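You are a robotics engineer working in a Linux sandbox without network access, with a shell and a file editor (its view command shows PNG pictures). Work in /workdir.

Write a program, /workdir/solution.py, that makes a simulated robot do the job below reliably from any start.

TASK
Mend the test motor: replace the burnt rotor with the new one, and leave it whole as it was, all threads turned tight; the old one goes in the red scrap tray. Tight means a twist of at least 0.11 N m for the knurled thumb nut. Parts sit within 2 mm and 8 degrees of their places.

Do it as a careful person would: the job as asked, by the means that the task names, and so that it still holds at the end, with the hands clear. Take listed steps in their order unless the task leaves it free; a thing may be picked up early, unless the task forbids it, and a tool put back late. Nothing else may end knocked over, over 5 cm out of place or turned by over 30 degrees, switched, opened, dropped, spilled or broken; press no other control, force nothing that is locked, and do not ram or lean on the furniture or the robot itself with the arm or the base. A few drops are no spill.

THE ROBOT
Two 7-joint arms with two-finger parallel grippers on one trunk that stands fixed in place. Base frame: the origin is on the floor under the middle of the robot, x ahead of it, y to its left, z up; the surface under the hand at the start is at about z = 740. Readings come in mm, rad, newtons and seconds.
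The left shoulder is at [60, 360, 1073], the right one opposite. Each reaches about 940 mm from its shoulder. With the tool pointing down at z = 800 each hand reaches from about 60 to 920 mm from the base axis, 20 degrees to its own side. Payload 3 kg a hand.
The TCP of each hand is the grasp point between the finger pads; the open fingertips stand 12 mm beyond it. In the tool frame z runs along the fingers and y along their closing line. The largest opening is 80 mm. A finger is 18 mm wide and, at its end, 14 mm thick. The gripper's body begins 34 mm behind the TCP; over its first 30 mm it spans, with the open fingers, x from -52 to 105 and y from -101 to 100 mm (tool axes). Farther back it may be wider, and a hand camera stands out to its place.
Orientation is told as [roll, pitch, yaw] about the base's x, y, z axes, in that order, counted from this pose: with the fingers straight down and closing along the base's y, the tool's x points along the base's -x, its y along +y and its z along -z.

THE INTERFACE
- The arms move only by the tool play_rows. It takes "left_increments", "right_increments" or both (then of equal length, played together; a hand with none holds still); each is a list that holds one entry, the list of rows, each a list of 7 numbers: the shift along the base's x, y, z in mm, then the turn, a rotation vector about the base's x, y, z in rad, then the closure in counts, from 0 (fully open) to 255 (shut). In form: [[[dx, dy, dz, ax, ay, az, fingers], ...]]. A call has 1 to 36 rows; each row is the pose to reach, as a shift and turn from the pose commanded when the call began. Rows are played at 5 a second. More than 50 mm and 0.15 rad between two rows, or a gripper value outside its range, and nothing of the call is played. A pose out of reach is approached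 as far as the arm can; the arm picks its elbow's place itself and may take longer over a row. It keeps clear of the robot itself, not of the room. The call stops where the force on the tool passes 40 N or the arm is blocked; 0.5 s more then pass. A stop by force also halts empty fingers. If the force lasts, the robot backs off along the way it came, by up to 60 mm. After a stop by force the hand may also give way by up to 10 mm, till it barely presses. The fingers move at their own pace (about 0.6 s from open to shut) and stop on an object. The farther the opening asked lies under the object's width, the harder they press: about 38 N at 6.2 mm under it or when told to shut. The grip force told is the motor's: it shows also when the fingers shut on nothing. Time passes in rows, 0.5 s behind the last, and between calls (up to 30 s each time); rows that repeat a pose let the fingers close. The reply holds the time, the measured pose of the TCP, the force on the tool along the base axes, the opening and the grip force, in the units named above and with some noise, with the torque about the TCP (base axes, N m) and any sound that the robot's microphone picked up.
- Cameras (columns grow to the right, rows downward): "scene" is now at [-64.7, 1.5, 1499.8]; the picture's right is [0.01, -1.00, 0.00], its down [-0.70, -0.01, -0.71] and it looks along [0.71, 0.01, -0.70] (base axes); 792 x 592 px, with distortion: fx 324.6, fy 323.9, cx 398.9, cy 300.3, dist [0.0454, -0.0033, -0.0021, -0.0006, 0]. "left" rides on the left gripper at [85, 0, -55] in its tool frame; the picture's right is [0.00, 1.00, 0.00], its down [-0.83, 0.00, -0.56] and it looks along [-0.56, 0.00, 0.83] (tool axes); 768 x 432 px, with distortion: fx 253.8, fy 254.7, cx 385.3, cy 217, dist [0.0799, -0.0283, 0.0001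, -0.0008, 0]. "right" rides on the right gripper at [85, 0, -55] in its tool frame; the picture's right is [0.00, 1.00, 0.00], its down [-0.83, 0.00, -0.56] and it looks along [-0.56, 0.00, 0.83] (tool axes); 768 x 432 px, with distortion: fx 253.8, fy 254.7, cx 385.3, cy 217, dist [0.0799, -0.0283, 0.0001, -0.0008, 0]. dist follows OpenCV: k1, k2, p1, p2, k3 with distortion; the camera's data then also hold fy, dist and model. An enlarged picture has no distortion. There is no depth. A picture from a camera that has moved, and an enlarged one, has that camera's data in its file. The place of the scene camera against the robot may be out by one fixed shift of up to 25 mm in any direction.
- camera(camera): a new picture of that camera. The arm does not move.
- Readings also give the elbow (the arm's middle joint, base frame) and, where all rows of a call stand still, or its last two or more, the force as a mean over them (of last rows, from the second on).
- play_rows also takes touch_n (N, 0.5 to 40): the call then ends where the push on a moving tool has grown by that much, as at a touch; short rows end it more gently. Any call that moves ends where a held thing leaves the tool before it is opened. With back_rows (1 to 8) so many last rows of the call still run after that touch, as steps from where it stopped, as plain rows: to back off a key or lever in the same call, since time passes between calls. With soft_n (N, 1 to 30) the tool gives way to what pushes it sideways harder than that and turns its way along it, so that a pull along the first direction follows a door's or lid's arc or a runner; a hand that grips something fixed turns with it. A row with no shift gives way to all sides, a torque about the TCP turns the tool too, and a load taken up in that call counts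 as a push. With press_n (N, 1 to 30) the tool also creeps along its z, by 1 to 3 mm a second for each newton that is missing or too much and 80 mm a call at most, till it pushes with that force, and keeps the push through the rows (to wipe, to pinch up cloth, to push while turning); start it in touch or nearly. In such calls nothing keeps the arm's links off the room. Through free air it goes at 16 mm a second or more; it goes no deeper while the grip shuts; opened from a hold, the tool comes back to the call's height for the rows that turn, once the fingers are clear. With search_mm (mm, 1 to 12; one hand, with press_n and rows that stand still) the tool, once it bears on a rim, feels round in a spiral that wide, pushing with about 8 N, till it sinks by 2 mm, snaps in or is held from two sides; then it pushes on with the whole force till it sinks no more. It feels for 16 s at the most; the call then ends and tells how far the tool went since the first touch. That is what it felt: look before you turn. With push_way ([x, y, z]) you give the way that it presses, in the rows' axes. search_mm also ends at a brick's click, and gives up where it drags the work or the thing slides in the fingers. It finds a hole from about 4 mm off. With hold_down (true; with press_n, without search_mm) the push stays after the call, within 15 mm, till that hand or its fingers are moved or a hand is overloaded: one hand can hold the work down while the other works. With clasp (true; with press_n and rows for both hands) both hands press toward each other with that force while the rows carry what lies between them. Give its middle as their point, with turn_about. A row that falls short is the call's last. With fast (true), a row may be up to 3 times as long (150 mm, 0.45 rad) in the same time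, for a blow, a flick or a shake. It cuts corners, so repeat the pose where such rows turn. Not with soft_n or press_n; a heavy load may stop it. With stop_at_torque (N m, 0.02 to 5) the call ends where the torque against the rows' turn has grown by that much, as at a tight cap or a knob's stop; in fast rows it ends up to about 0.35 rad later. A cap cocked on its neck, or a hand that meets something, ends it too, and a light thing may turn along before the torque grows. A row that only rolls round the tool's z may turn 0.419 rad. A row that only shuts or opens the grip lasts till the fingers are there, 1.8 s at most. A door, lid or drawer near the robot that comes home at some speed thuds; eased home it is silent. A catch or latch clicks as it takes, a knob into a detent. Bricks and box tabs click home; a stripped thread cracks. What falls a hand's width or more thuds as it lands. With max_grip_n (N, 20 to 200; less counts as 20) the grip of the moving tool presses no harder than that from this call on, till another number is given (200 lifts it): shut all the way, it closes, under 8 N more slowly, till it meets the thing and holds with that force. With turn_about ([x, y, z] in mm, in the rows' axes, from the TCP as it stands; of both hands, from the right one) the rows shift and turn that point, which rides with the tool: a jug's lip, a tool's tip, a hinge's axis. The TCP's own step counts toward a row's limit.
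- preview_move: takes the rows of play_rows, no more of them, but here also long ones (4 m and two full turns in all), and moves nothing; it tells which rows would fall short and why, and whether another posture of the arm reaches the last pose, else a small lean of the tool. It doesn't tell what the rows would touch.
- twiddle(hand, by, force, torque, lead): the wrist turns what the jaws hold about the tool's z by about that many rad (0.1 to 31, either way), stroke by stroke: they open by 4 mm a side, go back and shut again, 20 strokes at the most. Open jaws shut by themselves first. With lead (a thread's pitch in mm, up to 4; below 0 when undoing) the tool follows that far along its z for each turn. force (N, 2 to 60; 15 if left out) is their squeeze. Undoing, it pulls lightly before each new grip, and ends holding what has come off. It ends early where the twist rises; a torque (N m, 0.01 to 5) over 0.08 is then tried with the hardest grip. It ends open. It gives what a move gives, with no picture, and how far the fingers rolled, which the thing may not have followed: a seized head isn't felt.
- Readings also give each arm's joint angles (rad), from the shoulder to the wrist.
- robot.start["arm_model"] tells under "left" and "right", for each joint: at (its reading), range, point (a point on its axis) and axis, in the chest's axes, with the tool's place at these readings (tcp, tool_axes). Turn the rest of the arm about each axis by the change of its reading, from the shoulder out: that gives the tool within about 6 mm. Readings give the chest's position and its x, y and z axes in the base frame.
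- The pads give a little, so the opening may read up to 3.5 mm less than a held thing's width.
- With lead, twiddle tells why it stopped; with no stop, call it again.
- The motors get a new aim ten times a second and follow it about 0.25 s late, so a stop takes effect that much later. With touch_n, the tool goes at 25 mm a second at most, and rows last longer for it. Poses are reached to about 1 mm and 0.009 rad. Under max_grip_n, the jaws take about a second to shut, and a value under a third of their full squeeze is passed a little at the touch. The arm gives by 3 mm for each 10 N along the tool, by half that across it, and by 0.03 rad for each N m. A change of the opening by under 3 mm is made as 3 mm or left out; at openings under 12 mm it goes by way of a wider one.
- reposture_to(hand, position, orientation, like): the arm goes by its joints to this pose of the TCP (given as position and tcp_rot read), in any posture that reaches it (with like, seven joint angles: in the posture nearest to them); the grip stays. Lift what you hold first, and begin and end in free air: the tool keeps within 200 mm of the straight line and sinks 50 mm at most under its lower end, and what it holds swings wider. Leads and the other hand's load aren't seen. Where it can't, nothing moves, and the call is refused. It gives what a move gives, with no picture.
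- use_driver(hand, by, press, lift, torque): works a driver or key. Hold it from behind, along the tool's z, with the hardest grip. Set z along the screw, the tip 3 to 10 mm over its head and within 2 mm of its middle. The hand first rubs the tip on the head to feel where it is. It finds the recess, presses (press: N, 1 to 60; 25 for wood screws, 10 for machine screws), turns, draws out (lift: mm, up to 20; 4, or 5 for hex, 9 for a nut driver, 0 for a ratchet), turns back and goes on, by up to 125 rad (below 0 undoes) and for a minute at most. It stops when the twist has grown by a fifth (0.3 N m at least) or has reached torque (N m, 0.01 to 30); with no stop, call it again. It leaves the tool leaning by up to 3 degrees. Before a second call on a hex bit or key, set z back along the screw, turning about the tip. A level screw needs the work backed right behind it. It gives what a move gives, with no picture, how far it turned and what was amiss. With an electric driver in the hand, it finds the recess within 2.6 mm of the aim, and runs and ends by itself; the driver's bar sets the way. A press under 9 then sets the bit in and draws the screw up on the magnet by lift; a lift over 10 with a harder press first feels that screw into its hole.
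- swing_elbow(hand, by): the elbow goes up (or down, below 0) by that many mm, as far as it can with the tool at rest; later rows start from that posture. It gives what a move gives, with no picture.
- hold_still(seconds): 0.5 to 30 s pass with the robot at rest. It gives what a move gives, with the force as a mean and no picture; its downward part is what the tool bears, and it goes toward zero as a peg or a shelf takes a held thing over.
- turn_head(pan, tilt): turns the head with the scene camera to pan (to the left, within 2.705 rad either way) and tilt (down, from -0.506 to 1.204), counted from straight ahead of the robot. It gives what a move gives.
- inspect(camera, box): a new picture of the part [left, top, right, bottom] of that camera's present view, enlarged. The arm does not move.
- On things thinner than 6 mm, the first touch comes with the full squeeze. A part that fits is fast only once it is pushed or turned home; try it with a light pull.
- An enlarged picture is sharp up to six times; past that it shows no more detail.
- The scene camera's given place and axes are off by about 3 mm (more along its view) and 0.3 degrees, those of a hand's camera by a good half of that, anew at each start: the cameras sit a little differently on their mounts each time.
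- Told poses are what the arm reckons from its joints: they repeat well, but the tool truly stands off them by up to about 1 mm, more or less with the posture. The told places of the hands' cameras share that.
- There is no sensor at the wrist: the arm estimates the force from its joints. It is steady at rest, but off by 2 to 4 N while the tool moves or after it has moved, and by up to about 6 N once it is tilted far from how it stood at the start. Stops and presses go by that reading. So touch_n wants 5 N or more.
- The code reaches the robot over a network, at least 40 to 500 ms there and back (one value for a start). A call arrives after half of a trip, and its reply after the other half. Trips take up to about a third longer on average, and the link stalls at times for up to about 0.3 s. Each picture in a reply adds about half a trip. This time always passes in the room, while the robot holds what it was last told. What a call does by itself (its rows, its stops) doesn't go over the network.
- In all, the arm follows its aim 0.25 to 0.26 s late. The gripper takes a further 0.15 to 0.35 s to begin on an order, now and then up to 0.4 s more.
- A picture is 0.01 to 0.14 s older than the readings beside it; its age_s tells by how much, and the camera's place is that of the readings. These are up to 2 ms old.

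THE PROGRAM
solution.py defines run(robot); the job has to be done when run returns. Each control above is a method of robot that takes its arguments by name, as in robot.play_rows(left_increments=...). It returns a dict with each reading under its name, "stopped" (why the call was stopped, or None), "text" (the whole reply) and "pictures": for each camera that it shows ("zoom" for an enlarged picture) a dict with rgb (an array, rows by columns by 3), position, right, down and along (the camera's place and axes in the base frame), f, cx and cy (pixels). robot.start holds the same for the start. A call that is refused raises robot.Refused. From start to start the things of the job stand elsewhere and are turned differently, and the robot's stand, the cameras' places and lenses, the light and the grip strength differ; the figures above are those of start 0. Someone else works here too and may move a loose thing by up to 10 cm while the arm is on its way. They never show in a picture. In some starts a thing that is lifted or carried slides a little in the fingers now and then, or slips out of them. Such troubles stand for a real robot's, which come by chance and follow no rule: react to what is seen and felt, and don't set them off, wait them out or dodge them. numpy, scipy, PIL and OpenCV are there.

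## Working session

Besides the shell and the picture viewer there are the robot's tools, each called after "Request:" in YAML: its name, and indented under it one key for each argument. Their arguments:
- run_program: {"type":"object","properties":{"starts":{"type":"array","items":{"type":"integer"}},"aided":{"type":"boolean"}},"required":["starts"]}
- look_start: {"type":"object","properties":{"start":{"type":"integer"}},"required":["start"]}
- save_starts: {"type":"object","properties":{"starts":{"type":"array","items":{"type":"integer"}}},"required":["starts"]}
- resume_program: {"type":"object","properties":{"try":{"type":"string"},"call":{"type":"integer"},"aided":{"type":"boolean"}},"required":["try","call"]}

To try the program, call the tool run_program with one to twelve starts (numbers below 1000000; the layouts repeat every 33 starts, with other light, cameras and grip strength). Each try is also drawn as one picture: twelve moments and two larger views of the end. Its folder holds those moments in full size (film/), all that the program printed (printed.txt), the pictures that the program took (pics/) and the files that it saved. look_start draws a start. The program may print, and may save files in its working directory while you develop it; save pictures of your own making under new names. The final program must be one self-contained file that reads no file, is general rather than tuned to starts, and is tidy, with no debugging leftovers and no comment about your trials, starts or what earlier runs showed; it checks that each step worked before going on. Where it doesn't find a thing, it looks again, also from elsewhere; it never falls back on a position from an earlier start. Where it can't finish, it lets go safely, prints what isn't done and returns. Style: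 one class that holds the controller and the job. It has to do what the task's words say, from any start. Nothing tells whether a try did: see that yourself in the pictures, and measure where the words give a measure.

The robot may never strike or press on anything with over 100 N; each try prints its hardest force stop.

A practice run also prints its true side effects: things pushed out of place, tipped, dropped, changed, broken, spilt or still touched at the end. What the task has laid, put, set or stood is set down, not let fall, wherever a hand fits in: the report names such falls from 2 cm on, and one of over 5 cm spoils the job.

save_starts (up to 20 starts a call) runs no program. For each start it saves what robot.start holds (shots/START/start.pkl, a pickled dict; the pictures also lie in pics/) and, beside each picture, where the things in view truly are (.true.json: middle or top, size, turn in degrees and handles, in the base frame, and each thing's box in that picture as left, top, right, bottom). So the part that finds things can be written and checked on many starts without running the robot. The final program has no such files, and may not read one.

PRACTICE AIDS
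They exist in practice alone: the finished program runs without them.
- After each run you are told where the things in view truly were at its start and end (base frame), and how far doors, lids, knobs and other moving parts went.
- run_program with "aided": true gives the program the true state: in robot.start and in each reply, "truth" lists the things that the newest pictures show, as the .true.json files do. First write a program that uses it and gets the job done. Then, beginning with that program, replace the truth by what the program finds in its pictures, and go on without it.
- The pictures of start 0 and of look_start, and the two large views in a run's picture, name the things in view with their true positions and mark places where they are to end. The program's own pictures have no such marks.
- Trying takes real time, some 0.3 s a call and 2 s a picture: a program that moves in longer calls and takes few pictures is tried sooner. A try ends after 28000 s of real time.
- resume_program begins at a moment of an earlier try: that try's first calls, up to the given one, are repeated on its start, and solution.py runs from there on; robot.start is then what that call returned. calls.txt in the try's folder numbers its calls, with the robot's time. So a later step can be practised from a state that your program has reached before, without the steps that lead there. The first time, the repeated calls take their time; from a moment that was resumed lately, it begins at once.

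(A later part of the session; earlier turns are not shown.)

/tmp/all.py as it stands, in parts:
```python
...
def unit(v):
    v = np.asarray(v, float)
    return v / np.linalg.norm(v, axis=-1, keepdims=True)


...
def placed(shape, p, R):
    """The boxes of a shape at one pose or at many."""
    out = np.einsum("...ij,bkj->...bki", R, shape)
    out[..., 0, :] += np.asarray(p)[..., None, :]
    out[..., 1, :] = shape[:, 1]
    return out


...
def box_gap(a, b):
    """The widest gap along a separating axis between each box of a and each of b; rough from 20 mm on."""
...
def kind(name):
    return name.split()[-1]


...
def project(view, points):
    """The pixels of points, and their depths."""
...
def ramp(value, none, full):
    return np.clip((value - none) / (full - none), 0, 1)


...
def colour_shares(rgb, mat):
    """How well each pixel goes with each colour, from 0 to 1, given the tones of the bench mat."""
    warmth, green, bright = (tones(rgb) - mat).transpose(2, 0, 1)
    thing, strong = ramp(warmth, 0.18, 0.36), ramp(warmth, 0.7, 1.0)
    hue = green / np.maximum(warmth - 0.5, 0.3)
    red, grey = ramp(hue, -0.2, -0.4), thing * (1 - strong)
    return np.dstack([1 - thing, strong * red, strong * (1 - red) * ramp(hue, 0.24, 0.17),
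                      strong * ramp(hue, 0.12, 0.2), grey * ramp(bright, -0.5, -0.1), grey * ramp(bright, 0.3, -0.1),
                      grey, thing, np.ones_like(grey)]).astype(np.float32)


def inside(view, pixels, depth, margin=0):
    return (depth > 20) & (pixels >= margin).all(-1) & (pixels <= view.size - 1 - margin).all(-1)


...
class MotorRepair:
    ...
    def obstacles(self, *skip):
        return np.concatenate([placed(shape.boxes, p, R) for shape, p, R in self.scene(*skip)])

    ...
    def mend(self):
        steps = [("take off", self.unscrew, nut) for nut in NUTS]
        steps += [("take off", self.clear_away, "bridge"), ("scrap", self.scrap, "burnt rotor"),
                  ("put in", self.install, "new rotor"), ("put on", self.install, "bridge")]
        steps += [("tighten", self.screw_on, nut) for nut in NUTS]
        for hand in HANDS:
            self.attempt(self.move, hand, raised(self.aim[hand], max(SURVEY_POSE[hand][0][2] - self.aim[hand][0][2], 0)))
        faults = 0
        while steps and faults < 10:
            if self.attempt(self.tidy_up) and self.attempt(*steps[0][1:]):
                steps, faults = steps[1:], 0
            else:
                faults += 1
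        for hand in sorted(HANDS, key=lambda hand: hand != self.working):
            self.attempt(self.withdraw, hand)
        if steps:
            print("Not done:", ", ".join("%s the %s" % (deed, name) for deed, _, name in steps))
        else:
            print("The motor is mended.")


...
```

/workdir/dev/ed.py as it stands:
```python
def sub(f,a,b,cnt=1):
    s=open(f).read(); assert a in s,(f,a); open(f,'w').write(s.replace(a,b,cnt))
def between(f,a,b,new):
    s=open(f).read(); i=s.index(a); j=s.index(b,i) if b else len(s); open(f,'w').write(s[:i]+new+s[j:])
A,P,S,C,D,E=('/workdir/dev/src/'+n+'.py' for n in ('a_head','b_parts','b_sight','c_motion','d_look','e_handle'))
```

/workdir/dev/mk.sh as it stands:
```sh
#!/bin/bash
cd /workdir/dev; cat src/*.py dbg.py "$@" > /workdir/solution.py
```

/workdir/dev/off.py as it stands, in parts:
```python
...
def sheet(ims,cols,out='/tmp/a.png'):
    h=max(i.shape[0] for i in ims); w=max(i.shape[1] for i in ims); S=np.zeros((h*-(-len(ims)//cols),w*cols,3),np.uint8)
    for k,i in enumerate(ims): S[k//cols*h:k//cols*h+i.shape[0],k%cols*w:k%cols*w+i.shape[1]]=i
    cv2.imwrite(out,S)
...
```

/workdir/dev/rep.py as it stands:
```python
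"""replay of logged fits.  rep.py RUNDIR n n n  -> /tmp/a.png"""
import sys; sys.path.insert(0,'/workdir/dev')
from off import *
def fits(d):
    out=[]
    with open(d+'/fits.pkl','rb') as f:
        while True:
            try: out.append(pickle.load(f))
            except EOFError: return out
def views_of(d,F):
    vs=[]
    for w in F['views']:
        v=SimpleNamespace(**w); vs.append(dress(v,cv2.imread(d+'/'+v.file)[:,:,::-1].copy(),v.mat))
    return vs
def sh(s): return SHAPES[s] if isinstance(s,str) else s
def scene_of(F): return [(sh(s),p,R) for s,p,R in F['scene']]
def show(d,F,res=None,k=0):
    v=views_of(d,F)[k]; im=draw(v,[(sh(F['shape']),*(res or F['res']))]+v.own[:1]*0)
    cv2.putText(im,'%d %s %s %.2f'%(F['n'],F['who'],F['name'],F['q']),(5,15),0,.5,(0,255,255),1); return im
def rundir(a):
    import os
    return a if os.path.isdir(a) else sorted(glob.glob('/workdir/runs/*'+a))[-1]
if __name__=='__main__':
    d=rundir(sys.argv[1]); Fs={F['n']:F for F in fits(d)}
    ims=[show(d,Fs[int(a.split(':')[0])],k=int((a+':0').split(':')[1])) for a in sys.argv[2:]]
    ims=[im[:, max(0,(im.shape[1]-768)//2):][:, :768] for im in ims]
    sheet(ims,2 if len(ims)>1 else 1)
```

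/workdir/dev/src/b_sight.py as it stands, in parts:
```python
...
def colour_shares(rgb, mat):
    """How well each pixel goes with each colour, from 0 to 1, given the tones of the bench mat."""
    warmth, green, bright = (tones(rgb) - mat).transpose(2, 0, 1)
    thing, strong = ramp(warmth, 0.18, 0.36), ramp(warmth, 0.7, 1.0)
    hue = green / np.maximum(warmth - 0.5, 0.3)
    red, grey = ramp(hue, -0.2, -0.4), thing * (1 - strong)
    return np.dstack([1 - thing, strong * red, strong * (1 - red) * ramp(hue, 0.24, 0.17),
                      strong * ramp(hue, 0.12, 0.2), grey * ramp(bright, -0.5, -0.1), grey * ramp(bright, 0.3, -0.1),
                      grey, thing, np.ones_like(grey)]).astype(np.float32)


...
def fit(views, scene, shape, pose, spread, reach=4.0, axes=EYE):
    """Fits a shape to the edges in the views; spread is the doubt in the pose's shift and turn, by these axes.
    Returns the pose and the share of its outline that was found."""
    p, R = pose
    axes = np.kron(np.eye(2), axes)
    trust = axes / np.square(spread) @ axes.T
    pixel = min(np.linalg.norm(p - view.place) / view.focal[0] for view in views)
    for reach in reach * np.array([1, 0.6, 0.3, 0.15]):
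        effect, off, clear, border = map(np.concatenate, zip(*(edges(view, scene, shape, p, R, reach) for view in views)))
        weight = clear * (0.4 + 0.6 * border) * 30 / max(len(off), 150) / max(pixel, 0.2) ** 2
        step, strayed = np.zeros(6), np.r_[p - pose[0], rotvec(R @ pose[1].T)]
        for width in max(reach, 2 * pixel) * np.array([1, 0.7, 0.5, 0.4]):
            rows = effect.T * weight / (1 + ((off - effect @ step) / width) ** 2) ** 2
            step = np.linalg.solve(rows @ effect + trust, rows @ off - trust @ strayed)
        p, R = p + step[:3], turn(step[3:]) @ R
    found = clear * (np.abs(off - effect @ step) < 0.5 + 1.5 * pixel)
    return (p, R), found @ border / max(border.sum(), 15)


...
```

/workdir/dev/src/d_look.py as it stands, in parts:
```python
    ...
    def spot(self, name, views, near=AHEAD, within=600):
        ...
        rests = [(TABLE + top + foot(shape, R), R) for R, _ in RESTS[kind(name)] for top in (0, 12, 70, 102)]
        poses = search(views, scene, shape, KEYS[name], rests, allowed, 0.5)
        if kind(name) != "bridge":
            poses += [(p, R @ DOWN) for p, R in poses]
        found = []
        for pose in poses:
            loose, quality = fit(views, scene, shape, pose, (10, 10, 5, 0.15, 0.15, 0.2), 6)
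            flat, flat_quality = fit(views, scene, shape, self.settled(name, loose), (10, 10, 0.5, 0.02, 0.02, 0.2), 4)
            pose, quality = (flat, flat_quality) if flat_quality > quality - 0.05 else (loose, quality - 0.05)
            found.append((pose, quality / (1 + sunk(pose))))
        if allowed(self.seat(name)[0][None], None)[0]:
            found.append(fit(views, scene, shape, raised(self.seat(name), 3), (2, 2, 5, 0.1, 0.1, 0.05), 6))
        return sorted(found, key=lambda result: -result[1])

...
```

View /tmp/a.png

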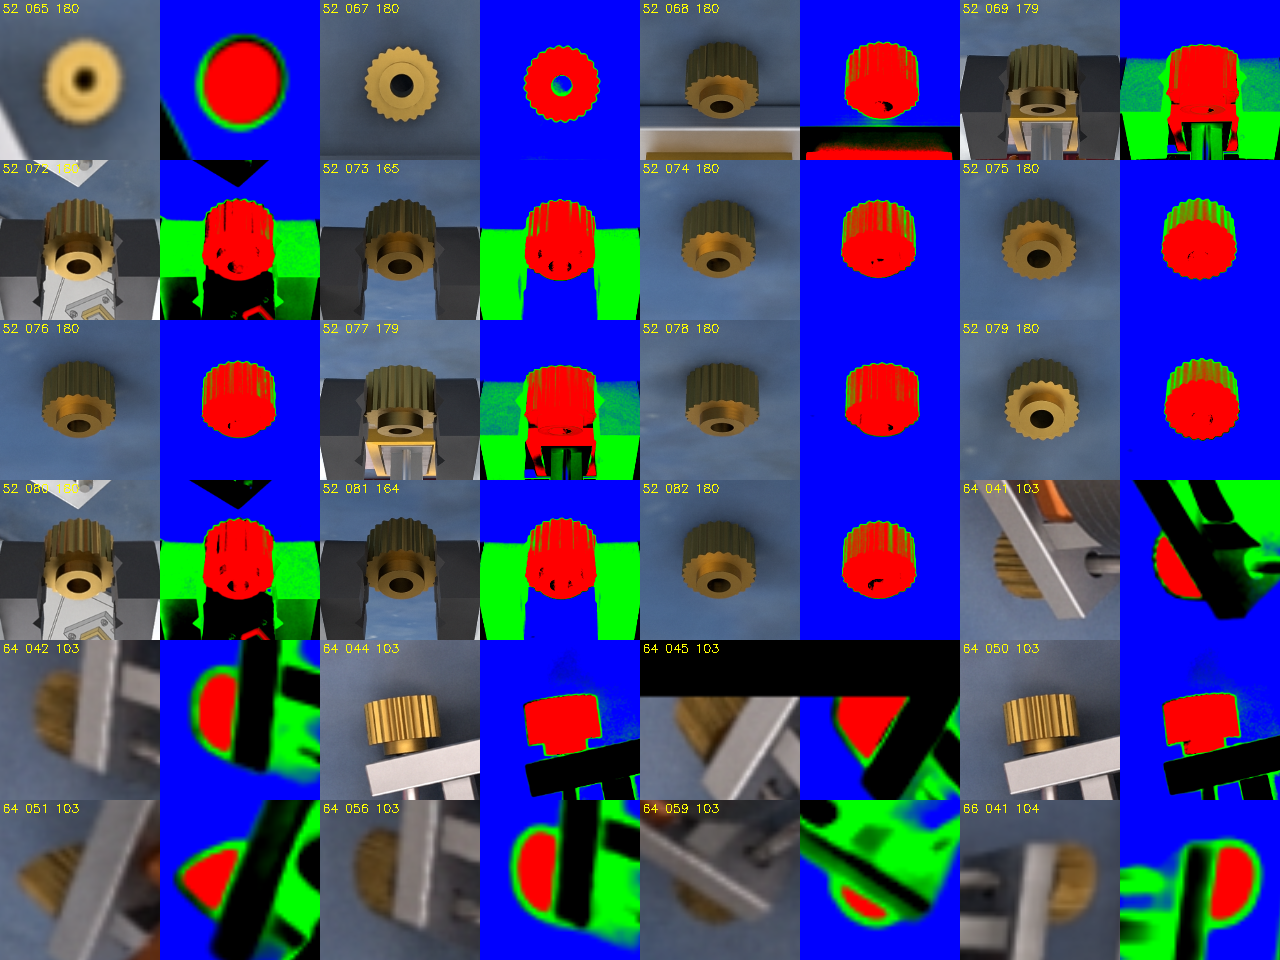

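```bash
cd /workdir/dev; cat > t9.py <<'E'
from rep import *
for r in ('015_start2','015_start1','015_start0','015_start10','016_start4','016_start6','016_start3','016_start2','016_start1'):
    d=rundir(r); done=set(); out=[]
    for F in fits(d):
        T=F['truth']
        if 'nut' in F['name'] and T and T['centre'][2]<748:
            for v in views_of(d,F):
                c=np.array(T['centre'],float); c[2]=746.5; px,dp=project(v,c); h=v.focal[0]*20/dp
                if v.file in done or not inside(v,px,dp,h/2) or h<60: continue
                done.add(v.file); sc=[(sh(s),p,R) for s,p,R in F['scene'] if isinstance(s,str)]; v.own=v.own[:1]
                res=[fit([v],sc,SHAPES['left nut'],(c,R),(5,5,.5,.02,.02,.2),4) for R in (EYE,DOWN)]
                k=T['tilt']>90; out.append('%s%.2f/%.2f(%d)'%('F' if k else '',res[k][1],res[1-k][1],np.degrees(np.arccos(unit(v.place-c)[2]))))
    print(r,' '.join(out))
E
python t9.py; python - <<'E'
from ed import *
sub(S,'''                      strong * ramp(hue, 0.12, 0.2), grey''','''                      ramp(warmth, 0.5, 0.75) * ramp(hue, 0.12, 0.2), grey''')
E
echo; python t9.py;  python - <<'E'
from ed import *
sub(S,'''    return (p, R), found @ border / max(border.sum(), 15)''','''    share = 0.5 + 0.5 * border
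    return (p, R), found @ share / max(share.sum(), 15)''')
E
echo; python t9.py
```

```text
015_start2 0.57/0.45(26) 0.54/0.37(26) 0.62/0.35(35) 0.55/0.41(26) 0.59/0.35(35) 0.64/0.38(35) 0.56/0.31(30) 0.59/0.31(34) 0.56/0.28(30) 0.56/0.30(35) 0.53/0.30(30) 0.57/0.31(35) 0.57/0.34(32) 0.57/0.33(34) F0.51/0.55(5) F0.60/0.52(55) F0.72/0.62(51) F0.61/0.52(36) F0.74/0.63(55) F0.73/0.48(63) F0.57/0.46(36) F0.71/0.64(50)
015_start1 0.62/0.34(35) 0.61/0.35(36)
015_start0 0.58/0.31(35) 0.50/0.20(36)
015_start10 0.54/0.25(35) 0.63/0.36(37) 0.56/0.28(35) 0.60/0.35(36) 0.59/0.36(32) 0.61/0.35(36) 0.60/0.40(35) 0.61/0.41(37) 0.61/0.36(34) 0.61/0.37(36) 0.59/0.35(34) 0.60/0.37(36) 0.60/0.37(35) 0.62/0.35(37) 0.62/0.36(35) 0.60/0.35(37) 0.60/0.34(35)
016_start4 0.51/0.28(35) 0.46/0.21(36) 0.52/0.49(7) 0.45/0.38(7) 0.59/0.56(4) 0.48/0.30(35)
016_start6 0.54/0.30(37) 0.60/0.35(37) 0.56/0.30(37) 0.60/0.36(37)
016_start3 0.64/0.35(35) 0.63/0.35(34) 0.65/0.32(36)
016_start2 0.47/0.22(36) 0.51/0.26(34) 0.51/0.21(35) 0.57/0.51(16) 0.52/0.26(35)
016_start1 0.60/0.36(36) 0.51/0.31(36) 0.60/0.37(36)

015_start2 0.67/0.45(26) 0.57/0.34(26) 0.81/0.48(35) 0.66/0.46(26) 0.76/0.39(35) 0.81/0.45(35) 0.70/0.36(30) 0.71/0.39(34) 0.72/0.39(30) 0.69/0.42(35) 0.67/0.41(30) 0.71/0.38(35) 0.69/0.36(32) 0.73/0.42(34) F0.50/0.56(5) F0.82/0.73(55) F0.90/0.85(51) F0.80/0.69(36) F0.92/0.84(55) F0.90/0.68(63) F0.75/0.66(36) F0.91/0.86(50)
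015_start1 0.75/0.45(35) 0.77/0.41(36)
015_start0 0.69/0.36(35) 0.61/0.25(36)
015_start10 0.67/0.33(35) 0.83/0.49(37) 0.75/0.41(35) 0.83/0.48(36) 0.73/0.40(32) 0.78/0.43(36) 0.79/0.45(35) 0.78/0.44(37) 0.74/0.42(34) 0.76/0.44(36) 0.75/0.41(34) 0.78/0.45(36) 0.75/0.42(35) 0.78/0.42(37) 0.76/0.42(35) 0.78/0.42(37) 0.76/0.41(35)
016_start4 0.60/0.34(35) 0.60/0.28(36) 0.53/0.50(7) 0.44/0.38(7) 0.61/0.57(4) 0.58/0.30(35)
016_start6 0.76/0.38(37) 0.74/0.49(37) 0.78/0.48(37) 0.75/0.46(37)
016_start3 0.83/0.44(35) 0.79/0.42(34) 0.82/0.42(36)
016_start2 0.66/0.31(36) 0.71/0.38(34) 0.66/0.31(35) 0.59/0.53(16) 0.60/0.29(35)
016_start1 0.73/0.38(36) 0.62/0.34(36) 0.73/0.39(36)

015_start2 0.70/0.40(26) 0.60/0.31(26) 0.82/0.42(35) 0.69/0.40(26) 0.79/0.36(35) 0.83/0.40(35) 0.73/0.33(30) 0.74/0.36(34) 0.74/0.36(30) 0.72/0.38(35) 0.70/0.37(30) 0.73/0.35(35) 0.72/0.34(32) 0.76/0.38(34) F0.58/0.54(5) F0.83/0.74(55) F0.89/0.86(51) F0.78/0.72(36) F0.92/0.84(55) F0.91/0.68(63) F0.75/0.69(36) F0.90/0.87(50)
015_start1 0.78/0.39(35) 0.79/0.41(36)
015_start0 0.72/0.34(35) 0.65/0.26(36)
015_start10 0.70/0.31(35) 0.84/0.43(37) 0.77/0.37(35) 0.85/0.42(36) 0.75/0.35(32) 0.80/0.38(36) 0.80/0.40(35) 0.80/0.40(37) 0.77/0.38(34) 0.78/0.39(36) 0.77/0.37(34) 0.80/0.41(36) 0.77/0.37(35) 0.80/0.38(37) 0.78/0.38(35) 0.80/0.38(37) 0.78/0.37(35)
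016_start4 0.64/0.33(35) 0.64/0.28(36) 0.50/0.39(7) 0.43/0.30(7) 0.60/0.45(4) 0.62/0.30(35)
016_start6 0.78/0.35(37) 0.76/0.43(37) 0.80/0.42(37) 0.77/0.42(37)
016_start3 0.84/0.39(35) 0.81/0.38(34) 0.83/0.37(36)
016_start2 0.69/0.30(36) 0.73/0.34(34) 0.69/0.29(35) 0.58/0.42(16) 0.64/0.29(35)
016_start1 0.76/0.35(36) 0.66/0.35(36) 0.75/0.36(36)
```

```bash
cd /workdir/dev; cat > qd.py <<'E'
from rep import *
TC={'rotor':6.1,'bridge':-14.5,'nut':0,'motor':58,'whole':58,'tray':20,'holder':8}
D={}
for r in sys.argv[1:]:
    d=rundir(r)
    for F in fits(d):
        if F['who']=='spot' and F['name'] in SEATS and F['n']>60: continue
        n=F['name']; T=F['truth']
        res,q=fit(views_of(d,F),scene_of(F),sh(F['shape']),F['pose'],F['spread'],F['reach'],F['axes'])
        ok=T is None or n=='leaflet' or np.linalg.norm(res[0]+res[1][:,2]*TC.get(kind(n),0)-T['centre'])<(4 if F['who']!='spot' else 8)
        D.setdefault((F['who'],kind(n) if 'nut' in n else n,bool(ok)),[]).append((q,F['q']))
for k in sorted(D):
    a=np.array(D[k]); print(k,len(a),'new',np.percentile(a[:,0],[0,10,50,100]),'old',np.percentile(a[:,1],[0,10,50,100]))
E
python qd.py 016_start1 016_start2 016_start3 016_start4 016_start6
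```

```text
('look', 'bridge', True) 19 new [0.74 0.74 0.85 0.93] old [0.76 0.76 0.87 0.93]
('look', 'burnt rotor', False) 1 new [0.05 0.05 0.05 0.05] old [0.06 0.06 0.06 0.06]
('look', 'burnt rotor', True) 9 new [0.47 0.56 0.78 0.9 ] old [0.47 0.54 0.77 0.92]
('look', 'new rotor', True) 21 new [0.53 0.58 0.61 0.71] old [0.45 0.56 0.59 0.71]
('look', 'nut', False) 7 new [0.   0.   0.04 0.13] old [0.   0.01 0.05 0.14]
('look', 'nut', True) 41 new [0.53 0.65 0.8  0.97] old [0.45 0.51 0.71 0.96]
('scrap', 'tray', True) 5 new [0.59 0.59 0.62 0.66] old [0.64 0.68 0.79 0.86]
('see_load', 'bridge', True) 14 new [0.64 0.65 0.77 0.89] old [0.61 0.66 0.76 0.9 ]
('see_load', 'burnt rotor', True) 5 new [0.65 0.67 0.74 0.77] old [0.65 0.66 0.74 0.76]
('see_load', 'new rotor', True) 14 new [0.48 0.61 0.78 0.85] old [0.48 0.62 0.79 0.85]
('see_load', 'nut', True) 25 new [0.33 0.6  0.77 0.92] old [0.18 0.44 0.72 0.9 ]
('see_motor', 'motor', False) 4 new [0.06 0.07 0.08 0.09] old [0.06 0.06 0.08 0.11]
('see_motor', 'motor', True) 76 new [0.45 0.53 0.69 0.88] old [0.44 0.51 0.72 0.91]
('spot', 'holder', True) 15 new [0.4  0.43 0.84 0.93] old [0.42 0.45 0.84 0.93]
('spot', 'leaflet', True) 13 new [0.1  0.3  0.88 1.  ] old [0.07 0.3  0.88 1.  ]
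('spot', 'new rotor', False) 123 new [0.   0.15 0.38 0.67] old [0.   0.13 0.38 0.61]
('spot', 'new rotor', True) 66 new [0.21 0.55 0.6  0.76] old [0.2  0.54 0.61 0.78]
('spot', 'tray', False) 4 new [0.44 0.44 0.45 0.47] old [0.43 0.44 0.47 0.51]
('spot', 'tray', True) 11 new [0.23 0.67 0.68 0.74] old [0.18 0.69 0.76 0.85]
('spot', 'whole', True) 15 new [0.66 0.66 0.73 0.75] old [0.69 0.69 0.79 0.81]
('survey', 'pads', True) 10 new [0.54 0.57 0.61 0.72] old [0.54 0.57 0.61 0.72]
```

```bash
cd /workdir/dev; python - <<'E'
from ed import *
sub(D,'''            pose, quality = (flat, flat_quality) if flat_quality > quality - 0.05 else (loose, quality - 0.05)
''','''            propped = box_gap(placed(shape.boxes, *loose), self.obstacles(name, "table")).min() < 3
            pose, quality = (loose, quality - 0.05) if propped and quality - 0.05 > flat_quality else (flat, flat_quality)
''')
E
export OMP_NUM_THREADS=1; python sp.py "new rotor" 016_start1 016_start2 016_start3 016_start4 016_start6 015_start0 015_start2 015_start10 2>&1 | cut -c1-200; grep "see_load.*nut" ../runs/016_start*/log.txt | awk '$7<0.45' | cut -c1-200
```

```text
start1 29 new rotor ['001', '003']   T [684.0, -229.0, 754.0] 90 | 0.68:1/90 0.68:1/90 0.68:1/90 0.47:11/90 0.47:11/90 0.44:11/90 2.1s
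start1 49 new rotor ['005', '001', '003'] C T [684.0, -229.0, 754.0] 90 | 0.59:2/90 0.59:2/90 0.59:2/90 0.38:12/90 0.37:12/90 0.37:12/90 2.5s
start1 71 new rotor ['020', '021']   T [689.0, -267.0, 754.0] 90 | 0.68:1/90 0.68:1/90 0.68:1/90 0.48:12/90 0.47:12/90 0.47:12/90 2.0s
start1 90 new rotor ['022', '020', '021'] C T [689.0, -267.0, 754.0] 90 | 0.56:1/90 0.56:1/90 0.56:1/90 0.56:1/90 0.36:12/90 0.36:12/90 2.7s
start1 122 new rotor ['024', '025']   T [675.0, -260.0, 754.0] 90 | 0.70:1/90 0.70:1/90 0.70:1/90 0.50:12/90 0.50:12/90 0.50:12/90 2.0s
start1 140 new rotor ['026', '024', '025'] C T [675.0, -260.0, 754.0] 90 | 0.62:2/90 0.62:2/90 0.62:2/90 0.61:2/90 0.42:12/90 0.42:12/90 2.8s
start2 14 new rotor ['001', '003']   T [752.0, -127.0, 755.0] 95 | 0.64:2/90 0.63:2/90 0.54:13/90 0.54:13/90 0.22:120/1 0.22:109/80 2.3s
start2 51 new rotor ['005', '001', '003'] C T [752.0, -127.0, 755.0] 95 | 0.58:1/95 0.56:1/95 0.55:1/95 0.55:1/90 0.41:12/90 0.41:12/90 4.0s
start2 146 new rotor ['027', '028']   T [647.0, -397.0, 754.0] 90 | 0.76:1/90 0.76:1/90 0.75:1/90 0.50:12/90 0.50:12/90 0.50:12/90 1.6s
start2 166 new rotor ['029', '027', '028'] C T [647.0, -397.0, 754.0] 90 | 0.70:1/90 0.70:1/90 0.70:1/90 0.70:1/90 0.46:12/90 0.45:12/90 2.9s
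start3 14 new rotor ['001', '003']   T [649.0, -158.0, 754.0] 90 | 0.61:2/90 0.61:2/90 0.61:2/90 0.45:13/90 0.43:13/90 0.43:13/90 2.0s
start3 47 new rotor ['005', '001', '003'] C T [649.0, -158.0, 754.0] 90 | 0.58:1/90 0.58:1/90 0.58:1/90 0.58:1/90 0.39:11/90 0.39:11/90 2.5s
start4 27 new rotor ['001', '003']   T [640.0, -121.0, 754.0] 90 | 0.67:0/90 0.67:0/90 0.48:12/90 0.48:12/90 0.29:136/2 0.28:148/88 2.2s
start4 49 new rotor ['005', '001', '003'] C T [640.0, -121.0, 754.0] 90 | 0.58:1/90 0.58:1/90 0.58:1/90 0.57:1/90 0.39:12/90 0.39:12/90 3.1s
start6 17 new rotor ['001', '003', '005']   T [689.0, -64.0, 754.0] 90 | 0.73:1/90 0.73:1/90 0.51:10/90 0.50:10/90 0.24:132/0 0.23:128/90 3.7s
start6 38 new rotor ['006', '003', '005'] C T [689.0, -64.0, 754.0] 90 | 0.59:1/90 0.59:1/90 0.59:1/90 0.59:1/90 0.38:13/90 0.38:13/90 3.0s
../runs/016_start2/log.txt:  fit57 see_load left nut q 0.29 at [ 659.9 -270.3  777.3] z [0.   0.01 1.  ] moved [0.2 0.1 0.7] [-0.    0.01 -0.  ] ERR [-0.1 -0.3  1.3] tilt 0
../runs/016_start4/log.txt:  fit53 see_load left nut q 0.39 at [ 809.5 -149.6  777.3] z [0.02 0.01 1.  ] moved [0.4 0.2 0.4] [-0.01  0.02  0.  ] ERR [-0.5  0.4  0.3] tilt 0
../runs/016_start4/log.txt:  fit57 see_load right nut q 0.18 at [ 809.8 -209.7  773.9] z [-0.18 -0.05  0.98] moved [ 0.1 -0.  -2.6] [ 0.05 -0.18  0.  ] ERR [-1.2  0.3 -3.1] tilt 0
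```

```bash
cd /workdir/dev; cat > t9.py <<'E'
from rep import *
ims=[]
for r,n in (('016_start4',57),('016_start4',53),('016_start2',57),('016_start1',55)):
    d=rundir(r); F=[F for F in fits(d) if F['n']>=n and F['who']=='see_load'][0]; vs=views_of(d,F)
    res,q=fit(vs,scene_of(F),sh(F['shape']),F['pose'],F['spread'],F['reach'],F['axes']); print(q,res[0]-F['truth']['centre'],res[1][:,2])
    ims.append(np.hstack([show(d,F,res)[:,170:600],(vs[0].shares[...,[MAT,DARK,BRASS]]*255).astype(np.uint8)[:,170:600]]))
sheet(ims,2)
E
python t9.py
```

```text
0.33274278774975785 [-1.7   0.17 -1.79] [-0.09 -0.02  1.  ]
0.7653023033615267 [-0.38  0.49  0.39] [0.02 0.01 1.  ]
0.5819320204643021 [-0.06 -0.32  1.3 ] [0.   0.01 1.  ]
0.6821073874798013 [ 0.77 -0.8   0.98] [0.01 0.01 1.  ]
```

View /tmp/a.png

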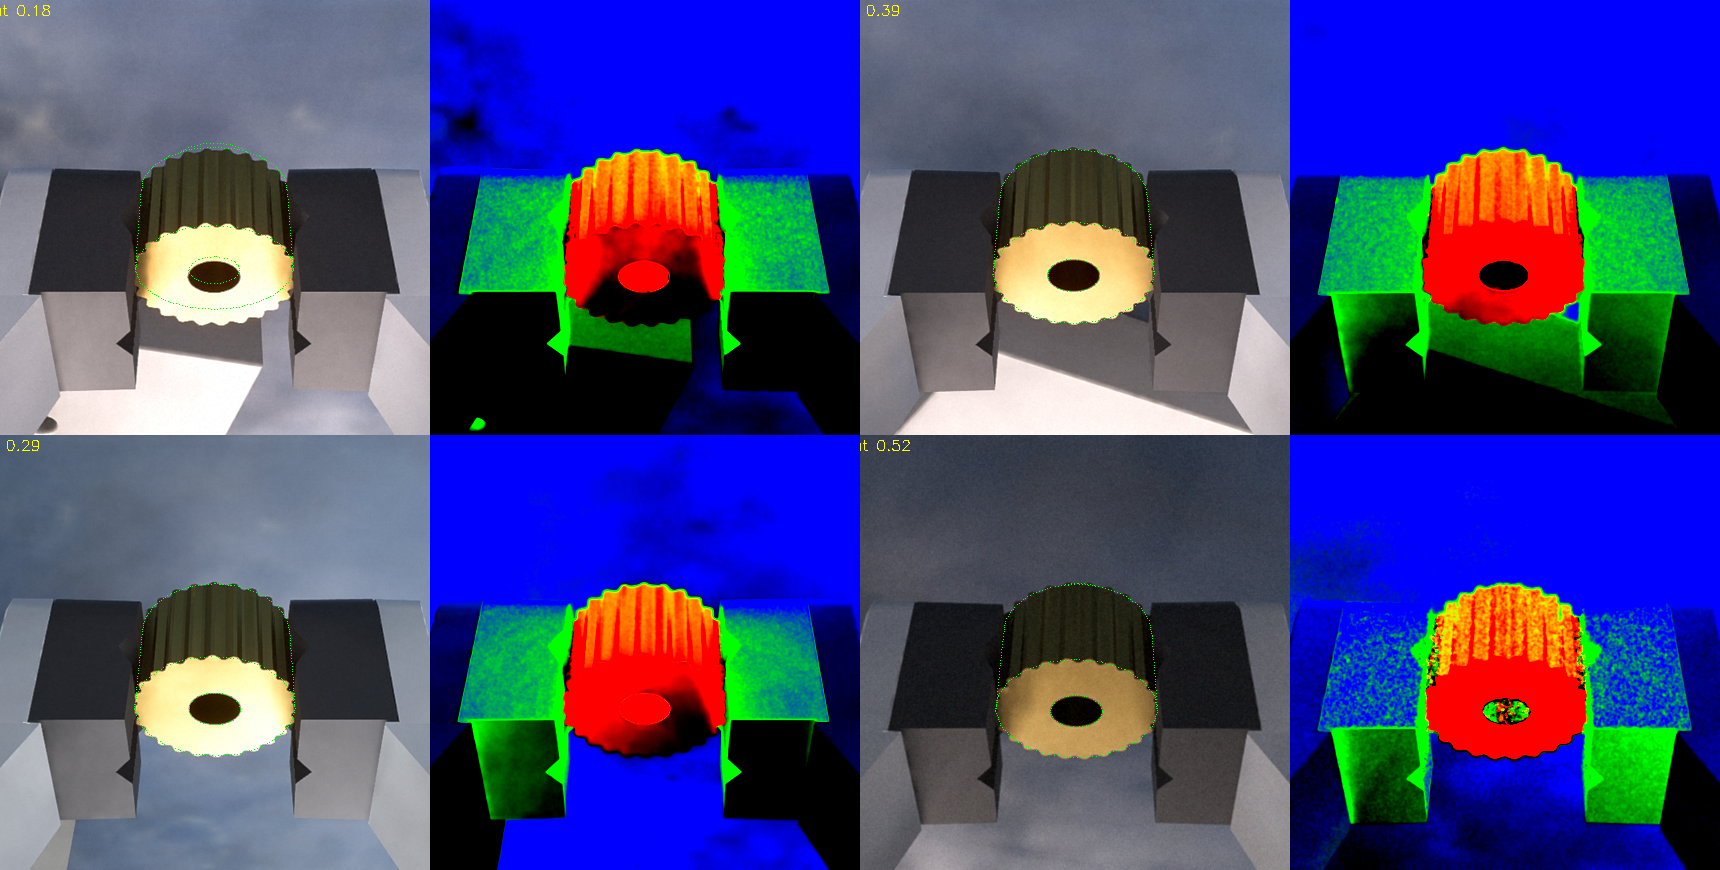

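```bash
cd /workdir/dev; python - <<'E'
from ed import *
sub(S,'''    red, grey = ramp(hue, -0.2, -0.4), thing * (1 - strong)
    return np.dstack([1 - thing, strong * red, strong * (1 - red) * ramp(hue, 0.24, 0.17),
                      ramp(warmth, 0.5, 0.75) * ramp(hue, 0.12, 0.2), grey * ramp(bright, -0.5, -0.1), grey * ramp(bright, 0.3, -0.1),
                      grey, thing, np.ones_like(grey)]).astype(np.float32)''','''    red, grey = ramp(hue, -0.2, -0.4), thing * (1 - strong)
    glare = ramp(rgb[..., 0], 235, 250) * ramp(rgb[..., 1] - rgb[..., 2], 8, 20)
    return np.dstack([1 - thing, strong * red, strong * (1 - red) * ramp(hue, 0.24, 0.17),
                      np.maximum(ramp(warmth, 0.5, 0.75) * ramp(hue, 0.12, 0.2), glare), grey * ramp(bright, -0.5, -0.1),
                      grey * ramp(bright, 0.3, -0.1), grey, thing, np.ones_like(grey)]).astype(np.float32)''')
sub(E,'''        while steps and faults < 10:''','''        while steps and faults < 6:''')
E
python t9.py; export OMP_NUM_THREADS=1; python fake.py 0 3 | tail -4; ./mk.sh
```

```text
0.6719973251748715 [-0.85  0.43  0.1 ] [0.02 0.01 1.  ]
0.7975760712431916 [-0.4   0.48  0.39] [0.02 0.01 1.  ]
0.6398016295769141 [-0.06 -0.32  1.31] [0.   0.01 1.  ]
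0.6821073874798013 [ 0.77 -0.8   0.98] [0.01 0.01 1.  ]
    0 OK sim 484 cpu 12 pics 39 slips 0 worst (0.2, 'left nut', 307.5)
== start 3
The motor is mended.
    3 OK sim 513 cpu 20 pics 39 slips 0 worst (1.0, 'left nut', 19.9)
```

Request:
run_program:
  starts: [0,1,3,4,6,7]
  aided: true

```text
start 0: the program ran to its end; ended at 568 s after 233 calls; force stops 0; side effects: none; picture: runs/019_start0/film.png
truly, at the start (base frame, mm): motor frame middle [720.0, -120.0, 798.0], turned 90.0 degrees; field stator middle [720.0, -120.0, 793.0], turned 90.0 degrees; new rotor middle [621.0, -62.0, 754.0], turned 28.0 degrees; bearing bridge middle [720.0, -120.0, 827.0], turned 90.0 degrees; knurled thumb nut middle [720.0, -153.0, 848.0], turned 90.0 degrees; knurled thumb nut middle [720.0, -87.0, 848.0], turned 90.0 degrees; burnt rotor middle [720.0, -120.0, 798.0], turned 90.0 degrees; red scrap tray top [720.0, 105.0, 743.0], turned 90.0 degrees; rotor holder middle [720.0, -300.0, 748.0], turned 90.0 degrees; leaflet middle [474.0, -123.0, 873.0], turned 91.0 degrees; red scrap tray middle [720.0, 105.0, 760.0], turned 90.0 degrees
truly, at the end (base frame, mm): motor frame middle [720.0, -120.0, 798.0], turned 90.0 degrees; field stator middle [720.0, -120.0, 793.0], turned 91.0 degrees; new rotor middle [720.0, -120.0, 798.0], turned 33.0 degrees; bearing bridge middle [720.0, -120.0, 827.0], turned 90.0 degrees; knurled thumb nut middle [720.0, -153.0, 848.0], turned -44.0 degrees; knurled thumb nut middle [720.0, -87.0, 848.0], turned -115.0 degrees; burnt rotor middle [711.0, 118.0, 758.0], turned -63.0 degrees; red scrap tray top [720.0, 105.0, 743.0], turned 90.0 degrees; rotor holder middle [720.0, -300.0, 748.0], turned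 90.0 degrees; leaflet middle [474.0, -123.0, 873.0], turned 91.0 degrees
Trouble at 238: the burnt rotor is not where it was
The motor is mended.
sim t 568.0 calls 233 pics 42 cpu 29

start 1: the program ran to its end; ended at 648 s after 228 calls; force stops 0; side effects: none; picture: runs/019_start1/film.png
truly, at the start (base frame, mm): motor frame middle [770.0, -20.0, 798.0], turned 90.0 degrees; field stator middle [770.0, -20.0, 793.0], turned 90.0 degrees; new rotor middle [684.0, -229.0, 754.0], turned -38.0 degrees; bearing bridge middle [770.0, -20.0, 827.0], turned 90.0 degrees; knurled thumb nut middle [770.0, -53.0, 848.0], turned 90.0 degrees; knurled thumb nut middle [770.0, 13.0, 848.0], turned 90.0 degrees; burnt rotor middle [770.0, -20.0, 798.0], turned 90.0 degrees; red scrap tray top [770.0, 205.0, 743.0], turned 90.0 degrees; leaflet middle [519.0, -17.0, 873.0], turned 89.0 degrees; red scrap tray middle [770.0, 205.0, 760.0], turned 90.0 degrees; rotor holder middle [770.0, -200.0, 748.0], turned 90.0 degrees
truly, at the end (base frame, mm): motor frame middle [770.0, -20.0, 798.0], turned 90.0 degrees; field stator middle [770.0, -21.0, 793.0], turned 90.0 degrees; new rotor middle [770.0, -20.0, 798.0], turned -176.0 degrees; bearing bridge middle [770.0, -20.0, 827.0], turned 89.0 degrees; knurled thumb nut middle [770.0, -53.0, 848.0], turned -43.0 degrees; knurled thumb nut middle [770.0, 13.0, 848.0], turned -119.0 degrees; burnt rotor middle [770.0, 204.0, 758.0], turned 0.0 degrees; red scrap tray top [770.0, 205.0, 743.0], turned 90.0 degrees; red scrap tray middle [770.0, 205.0, 760.0], turned 90.0 degrees; rotor holder middle [770.0, -200.0, 748.0], turned 90.0 degrees
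The motor is mended.
sim t 647.7 calls 228 pics 39 cpu 21

start 3: the program ran to its end; ended at 746 s after 231 calls; force stops 0; side effects: none; picture: runs/019_start3/film.png
truly, at the start (base frame, mm): motor frame middle [720.0, 30.0, 798.0], turned 90.0 degrees; field stator middle [720.0, 30.0, 793.0], turned 90.0 degrees; new rotor middle [649.0, -158.0, 754.0], turned 171.0 degrees; bearing bridge middle [720.0, 30.0, 827.0], turned 90.0 degrees; knurled thumb nut middle [720.0, -3.0, 848.0], turned 90.0 degrees; knurled thumb nut middle [720.0, 63.0, 848.0], turned 90.0 degrees; burnt rotor middle [720.0, 30.0, 798.0], turned 90.0 degrees; red scrap tray top [720.0, 255.0, 743.0], turned 90.0 degrees; red scrap tray middle [720.0, 255.0, 760.0], turned 90.0 degrees; rotor holder middle [720.0, -150.0, 748.0], turned 90.0 degrees; leaflet middle [479.0, 51.0, 873.0], turned 90.0 degrees
truly, at the end (base frame, mm): motor frame middle [720.0, 30.0, 798.0], turned 90.0 degrees; field stator middle [721.0, 31.0, 793.0], turned 90.0 degrees; new rotor middle [720.0, 30.0, 798.0], turned 158.0 degrees; bearing bridge middle [720.0, 31.0, 827.0], turned 90.0 degrees; knurled thumb nut middle [720.0, -3.0, 848.0], turned 123.0 degrees; knurled thumb nut middle [720.0, 63.0, 848.0], turned 4.0 degrees; burnt rotor middle [726.0, 254.0, 758.0], turned -1.0 degrees; red scrap tray top [720.0, 255.0, 743.0], turned 90.0 degrees; red scrap tray middle [720.0, 255.0, 760.0], turned 90.0 degrees
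Trouble at 524: the left nut is not tight on the bridge
The motor is mended.
sim t 746.2 calls 231 pics 41 cpu 34

start 4: the program ran to its end; ended at 774 s after 233 calls; force stops 0; side effects: none; picture: runs/019_start4/film.png
truly, at the start (base frame, mm): motor frame middle [720.0, -20.0, 798.0], turned 90.0 degrees; field stator middle [720.0, -20.0, 793.0], turned 90.0 degrees; new rotor middle [640.0, -121.0, 754.0], turned -108.0 degrees; bearing bridge middle [720.0, -20.0, 827.0], turned 90.0 degrees; knurled thumb nut middle [720.0, -53.0, 848.0], turned 90.0 degrees; knurled thumb nut middle [720.0, 13.0, 848.0], turned 90.0 degrees; burnt rotor middle [720.0, -20.0, 798.0], turned 90.0 degrees; red scrap tray top [720.0, 205.0, 743.0], turned 90.0 degrees; leaflet middle [476.0, -20.0, 873.0], turned 90.0 degrees; red scrap tray middle [720.0, 205.0, 760.0], turned 90.0 degrees; rotor holder middle [720.0, -200.0, 748.0], turned 90.0 degrees
truly, at the end (base frame, mm): motor frame middle [720.0, -20.0, 798.0], turned 90.0 degrees; field stator middle [718.0, -20.0, 793.0], turned 91.0 degrees; new rotor middle [719.0, -20.0, 798.0], turned -167.0 degrees; bearing bridge middle [720.0, -20.0, 827.0], turned 90.0 degrees; knurled thumb nut middle [720.0, -53.0, 848.0], turned -84.0 degrees; knurled thumb nut middle [720.0, 13.0, 848.0], turned -115.0 degrees; burnt rotor middle [714.0, 217.0, 758.0], turned -62.0 degrees; red scrap tray top [720.0, 205.0, 743.0], turned 90.0 degrees; red scrap tray middle [720.0, 205.0, 760.0], turned 90.0 degrees; rotor holder middle [720.0, -200.0, 748.0], turned 90.0 degrees
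Trouble at 269: the burnt rotor is not where it was
The motor is mended.
sim t 774.0 calls 233 pics 42 cpu 31

start 6: the program ran to its end; ended at 572 s after 238 calls; force stops 0; side effects: none; picture: runs/019_start6/film.png
truly, at the start (base frame, mm): motor frame middle [770.0, 30.0, 798.0], turned 90.0 degrees; field stator middle [770.0, 30.0, 793.0], turned 90.0 degrees; new rotor middle [689.0, -64.0, 754.0], turned 75.0 degrees; bearing bridge middle [770.0, 30.0, 827.0], turned 90.0 degrees; knurled thumb nut middle [770.0, -3.0, 848.0], turned 90.0 degrees; knurled thumb nut middle [770.0, 63.0, 848.0], turned 90.0 degrees; burnt rotor middle [770.0, 30.0, 798.0], turned 90.0 degrees; red scrap tray top [770.0, 255.0, 743.0], turned 90.0 degrees; leaflet middle [526.0, 30.0, 873.0], turned 90.0 degrees; red scrap tray middle [770.0, 255.0, 760.0], turned 90.0 degrees; rotor holder middle [770.0, -150.0, 748.0], turned 90.0 degrees
truly, at the end (base frame, mm): motor frame middle [770.0, 30.0, 798.0], turned 90.0 degrees; field stator middle [769.0, 31.0, 793.0], turned 90.0 degrees; new rotor middle [770.0, 30.0, 798.0], turned 164.0 degrees; bearing bridge middle [770.0, 31.0, 828.0], turned 89.0 degrees; knurled thumb nut middle [720.0, 391.0, 746.0], turned 8.0 degrees; knurled thumb nut middle [770.0, 63.0, 848.0], turned -120.0 degrees; burnt rotor middle [770.0, 255.0, 758.0], turned 178.0 degrees; red scrap tray top [770.0, 255.0, 743.0], turned 90.0 degrees; red scrap tray middle [770.0, 255.0, 760.0], turned 90.0 degrees
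Trouble at 328: the new rotor has slipped from the fingers
Trouble at 540: the left nut is not tight on the bridge
Trouble at 552: the left arm finds no clear way
Trouble at 556: the left arm finds no clear way
Trouble at 560: the left arm finds no clear way
Trouble at 564: the left arm finds no clear way
Trouble at 568: the left arm finds no clear way
Not done: tighten the left nut, tighten the right nut
sim t 571.9 calls 238 pics 42 cpu 38

start 7: the program ran to its end; ended at 580 s after 224 calls; force stops 0; side effects: none; picture: runs/019_start7/film.png
truly, at the start (base frame, mm): motor frame middle [720.0, 80.0, 798.0], turned 90.0 degrees; field stator middle [720.0, 80.0, 793.0], turned 90.0 degrees; new rotor middle [689.0, -211.0, 754.0], turned 136.0 degrees; bearing bridge middle [720.0, 80.0, 827.0], turned 90.0 degrees; knurled thumb nut middle [720.0, 47.0, 848.0], turned 90.0 degrees; knurled thumb nut middle [720.0, 113.0, 848.0], turned 90.0 degrees; burnt rotor middle [720.0, 80.0, 798.0], turned 90.0 degrees; red scrap tray top [720.0, 305.0, 743.0], turned 90.0 degrees; leaflet middle [517.0, 63.0, 873.0], turned 89.0 degrees; red scrap tray middle [720.0, 305.0, 760.0], turned 90.0 degrees; rotor holder middle [720.0, -100.0, 748.0], turned 90.0 degrees
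truly, at the end (base frame, mm): motor frame middle [720.0, 80.0, 798.0], turned 90.0 degrees; field stator middle [719.0, 80.0, 793.0], turned 90.0 degrees; new rotor middle [720.0, 80.0, 798.0], turned 170.0 degrees; bearing bridge middle [719.0, 80.0, 827.0], turned 90.0 degrees; knurled thumb nut middle [720.0, 47.0, 848.0], turned -127.0 degrees; knurled thumb nut middle [720.0, 113.0, 848.0], turned -113.0 degrees; burnt rotor middle [719.0, 305.0, 758.0], turned 179.0 degrees; red scrap tray top [720.0, 305.0, 743.0], turned 90.0 degrees; red scrap tray middle [720.0, 305.0, 760.0], turned 90.0 degrees
The motor is mended.
sim t 579.6 calls 224 pics 39 cpu 23
```

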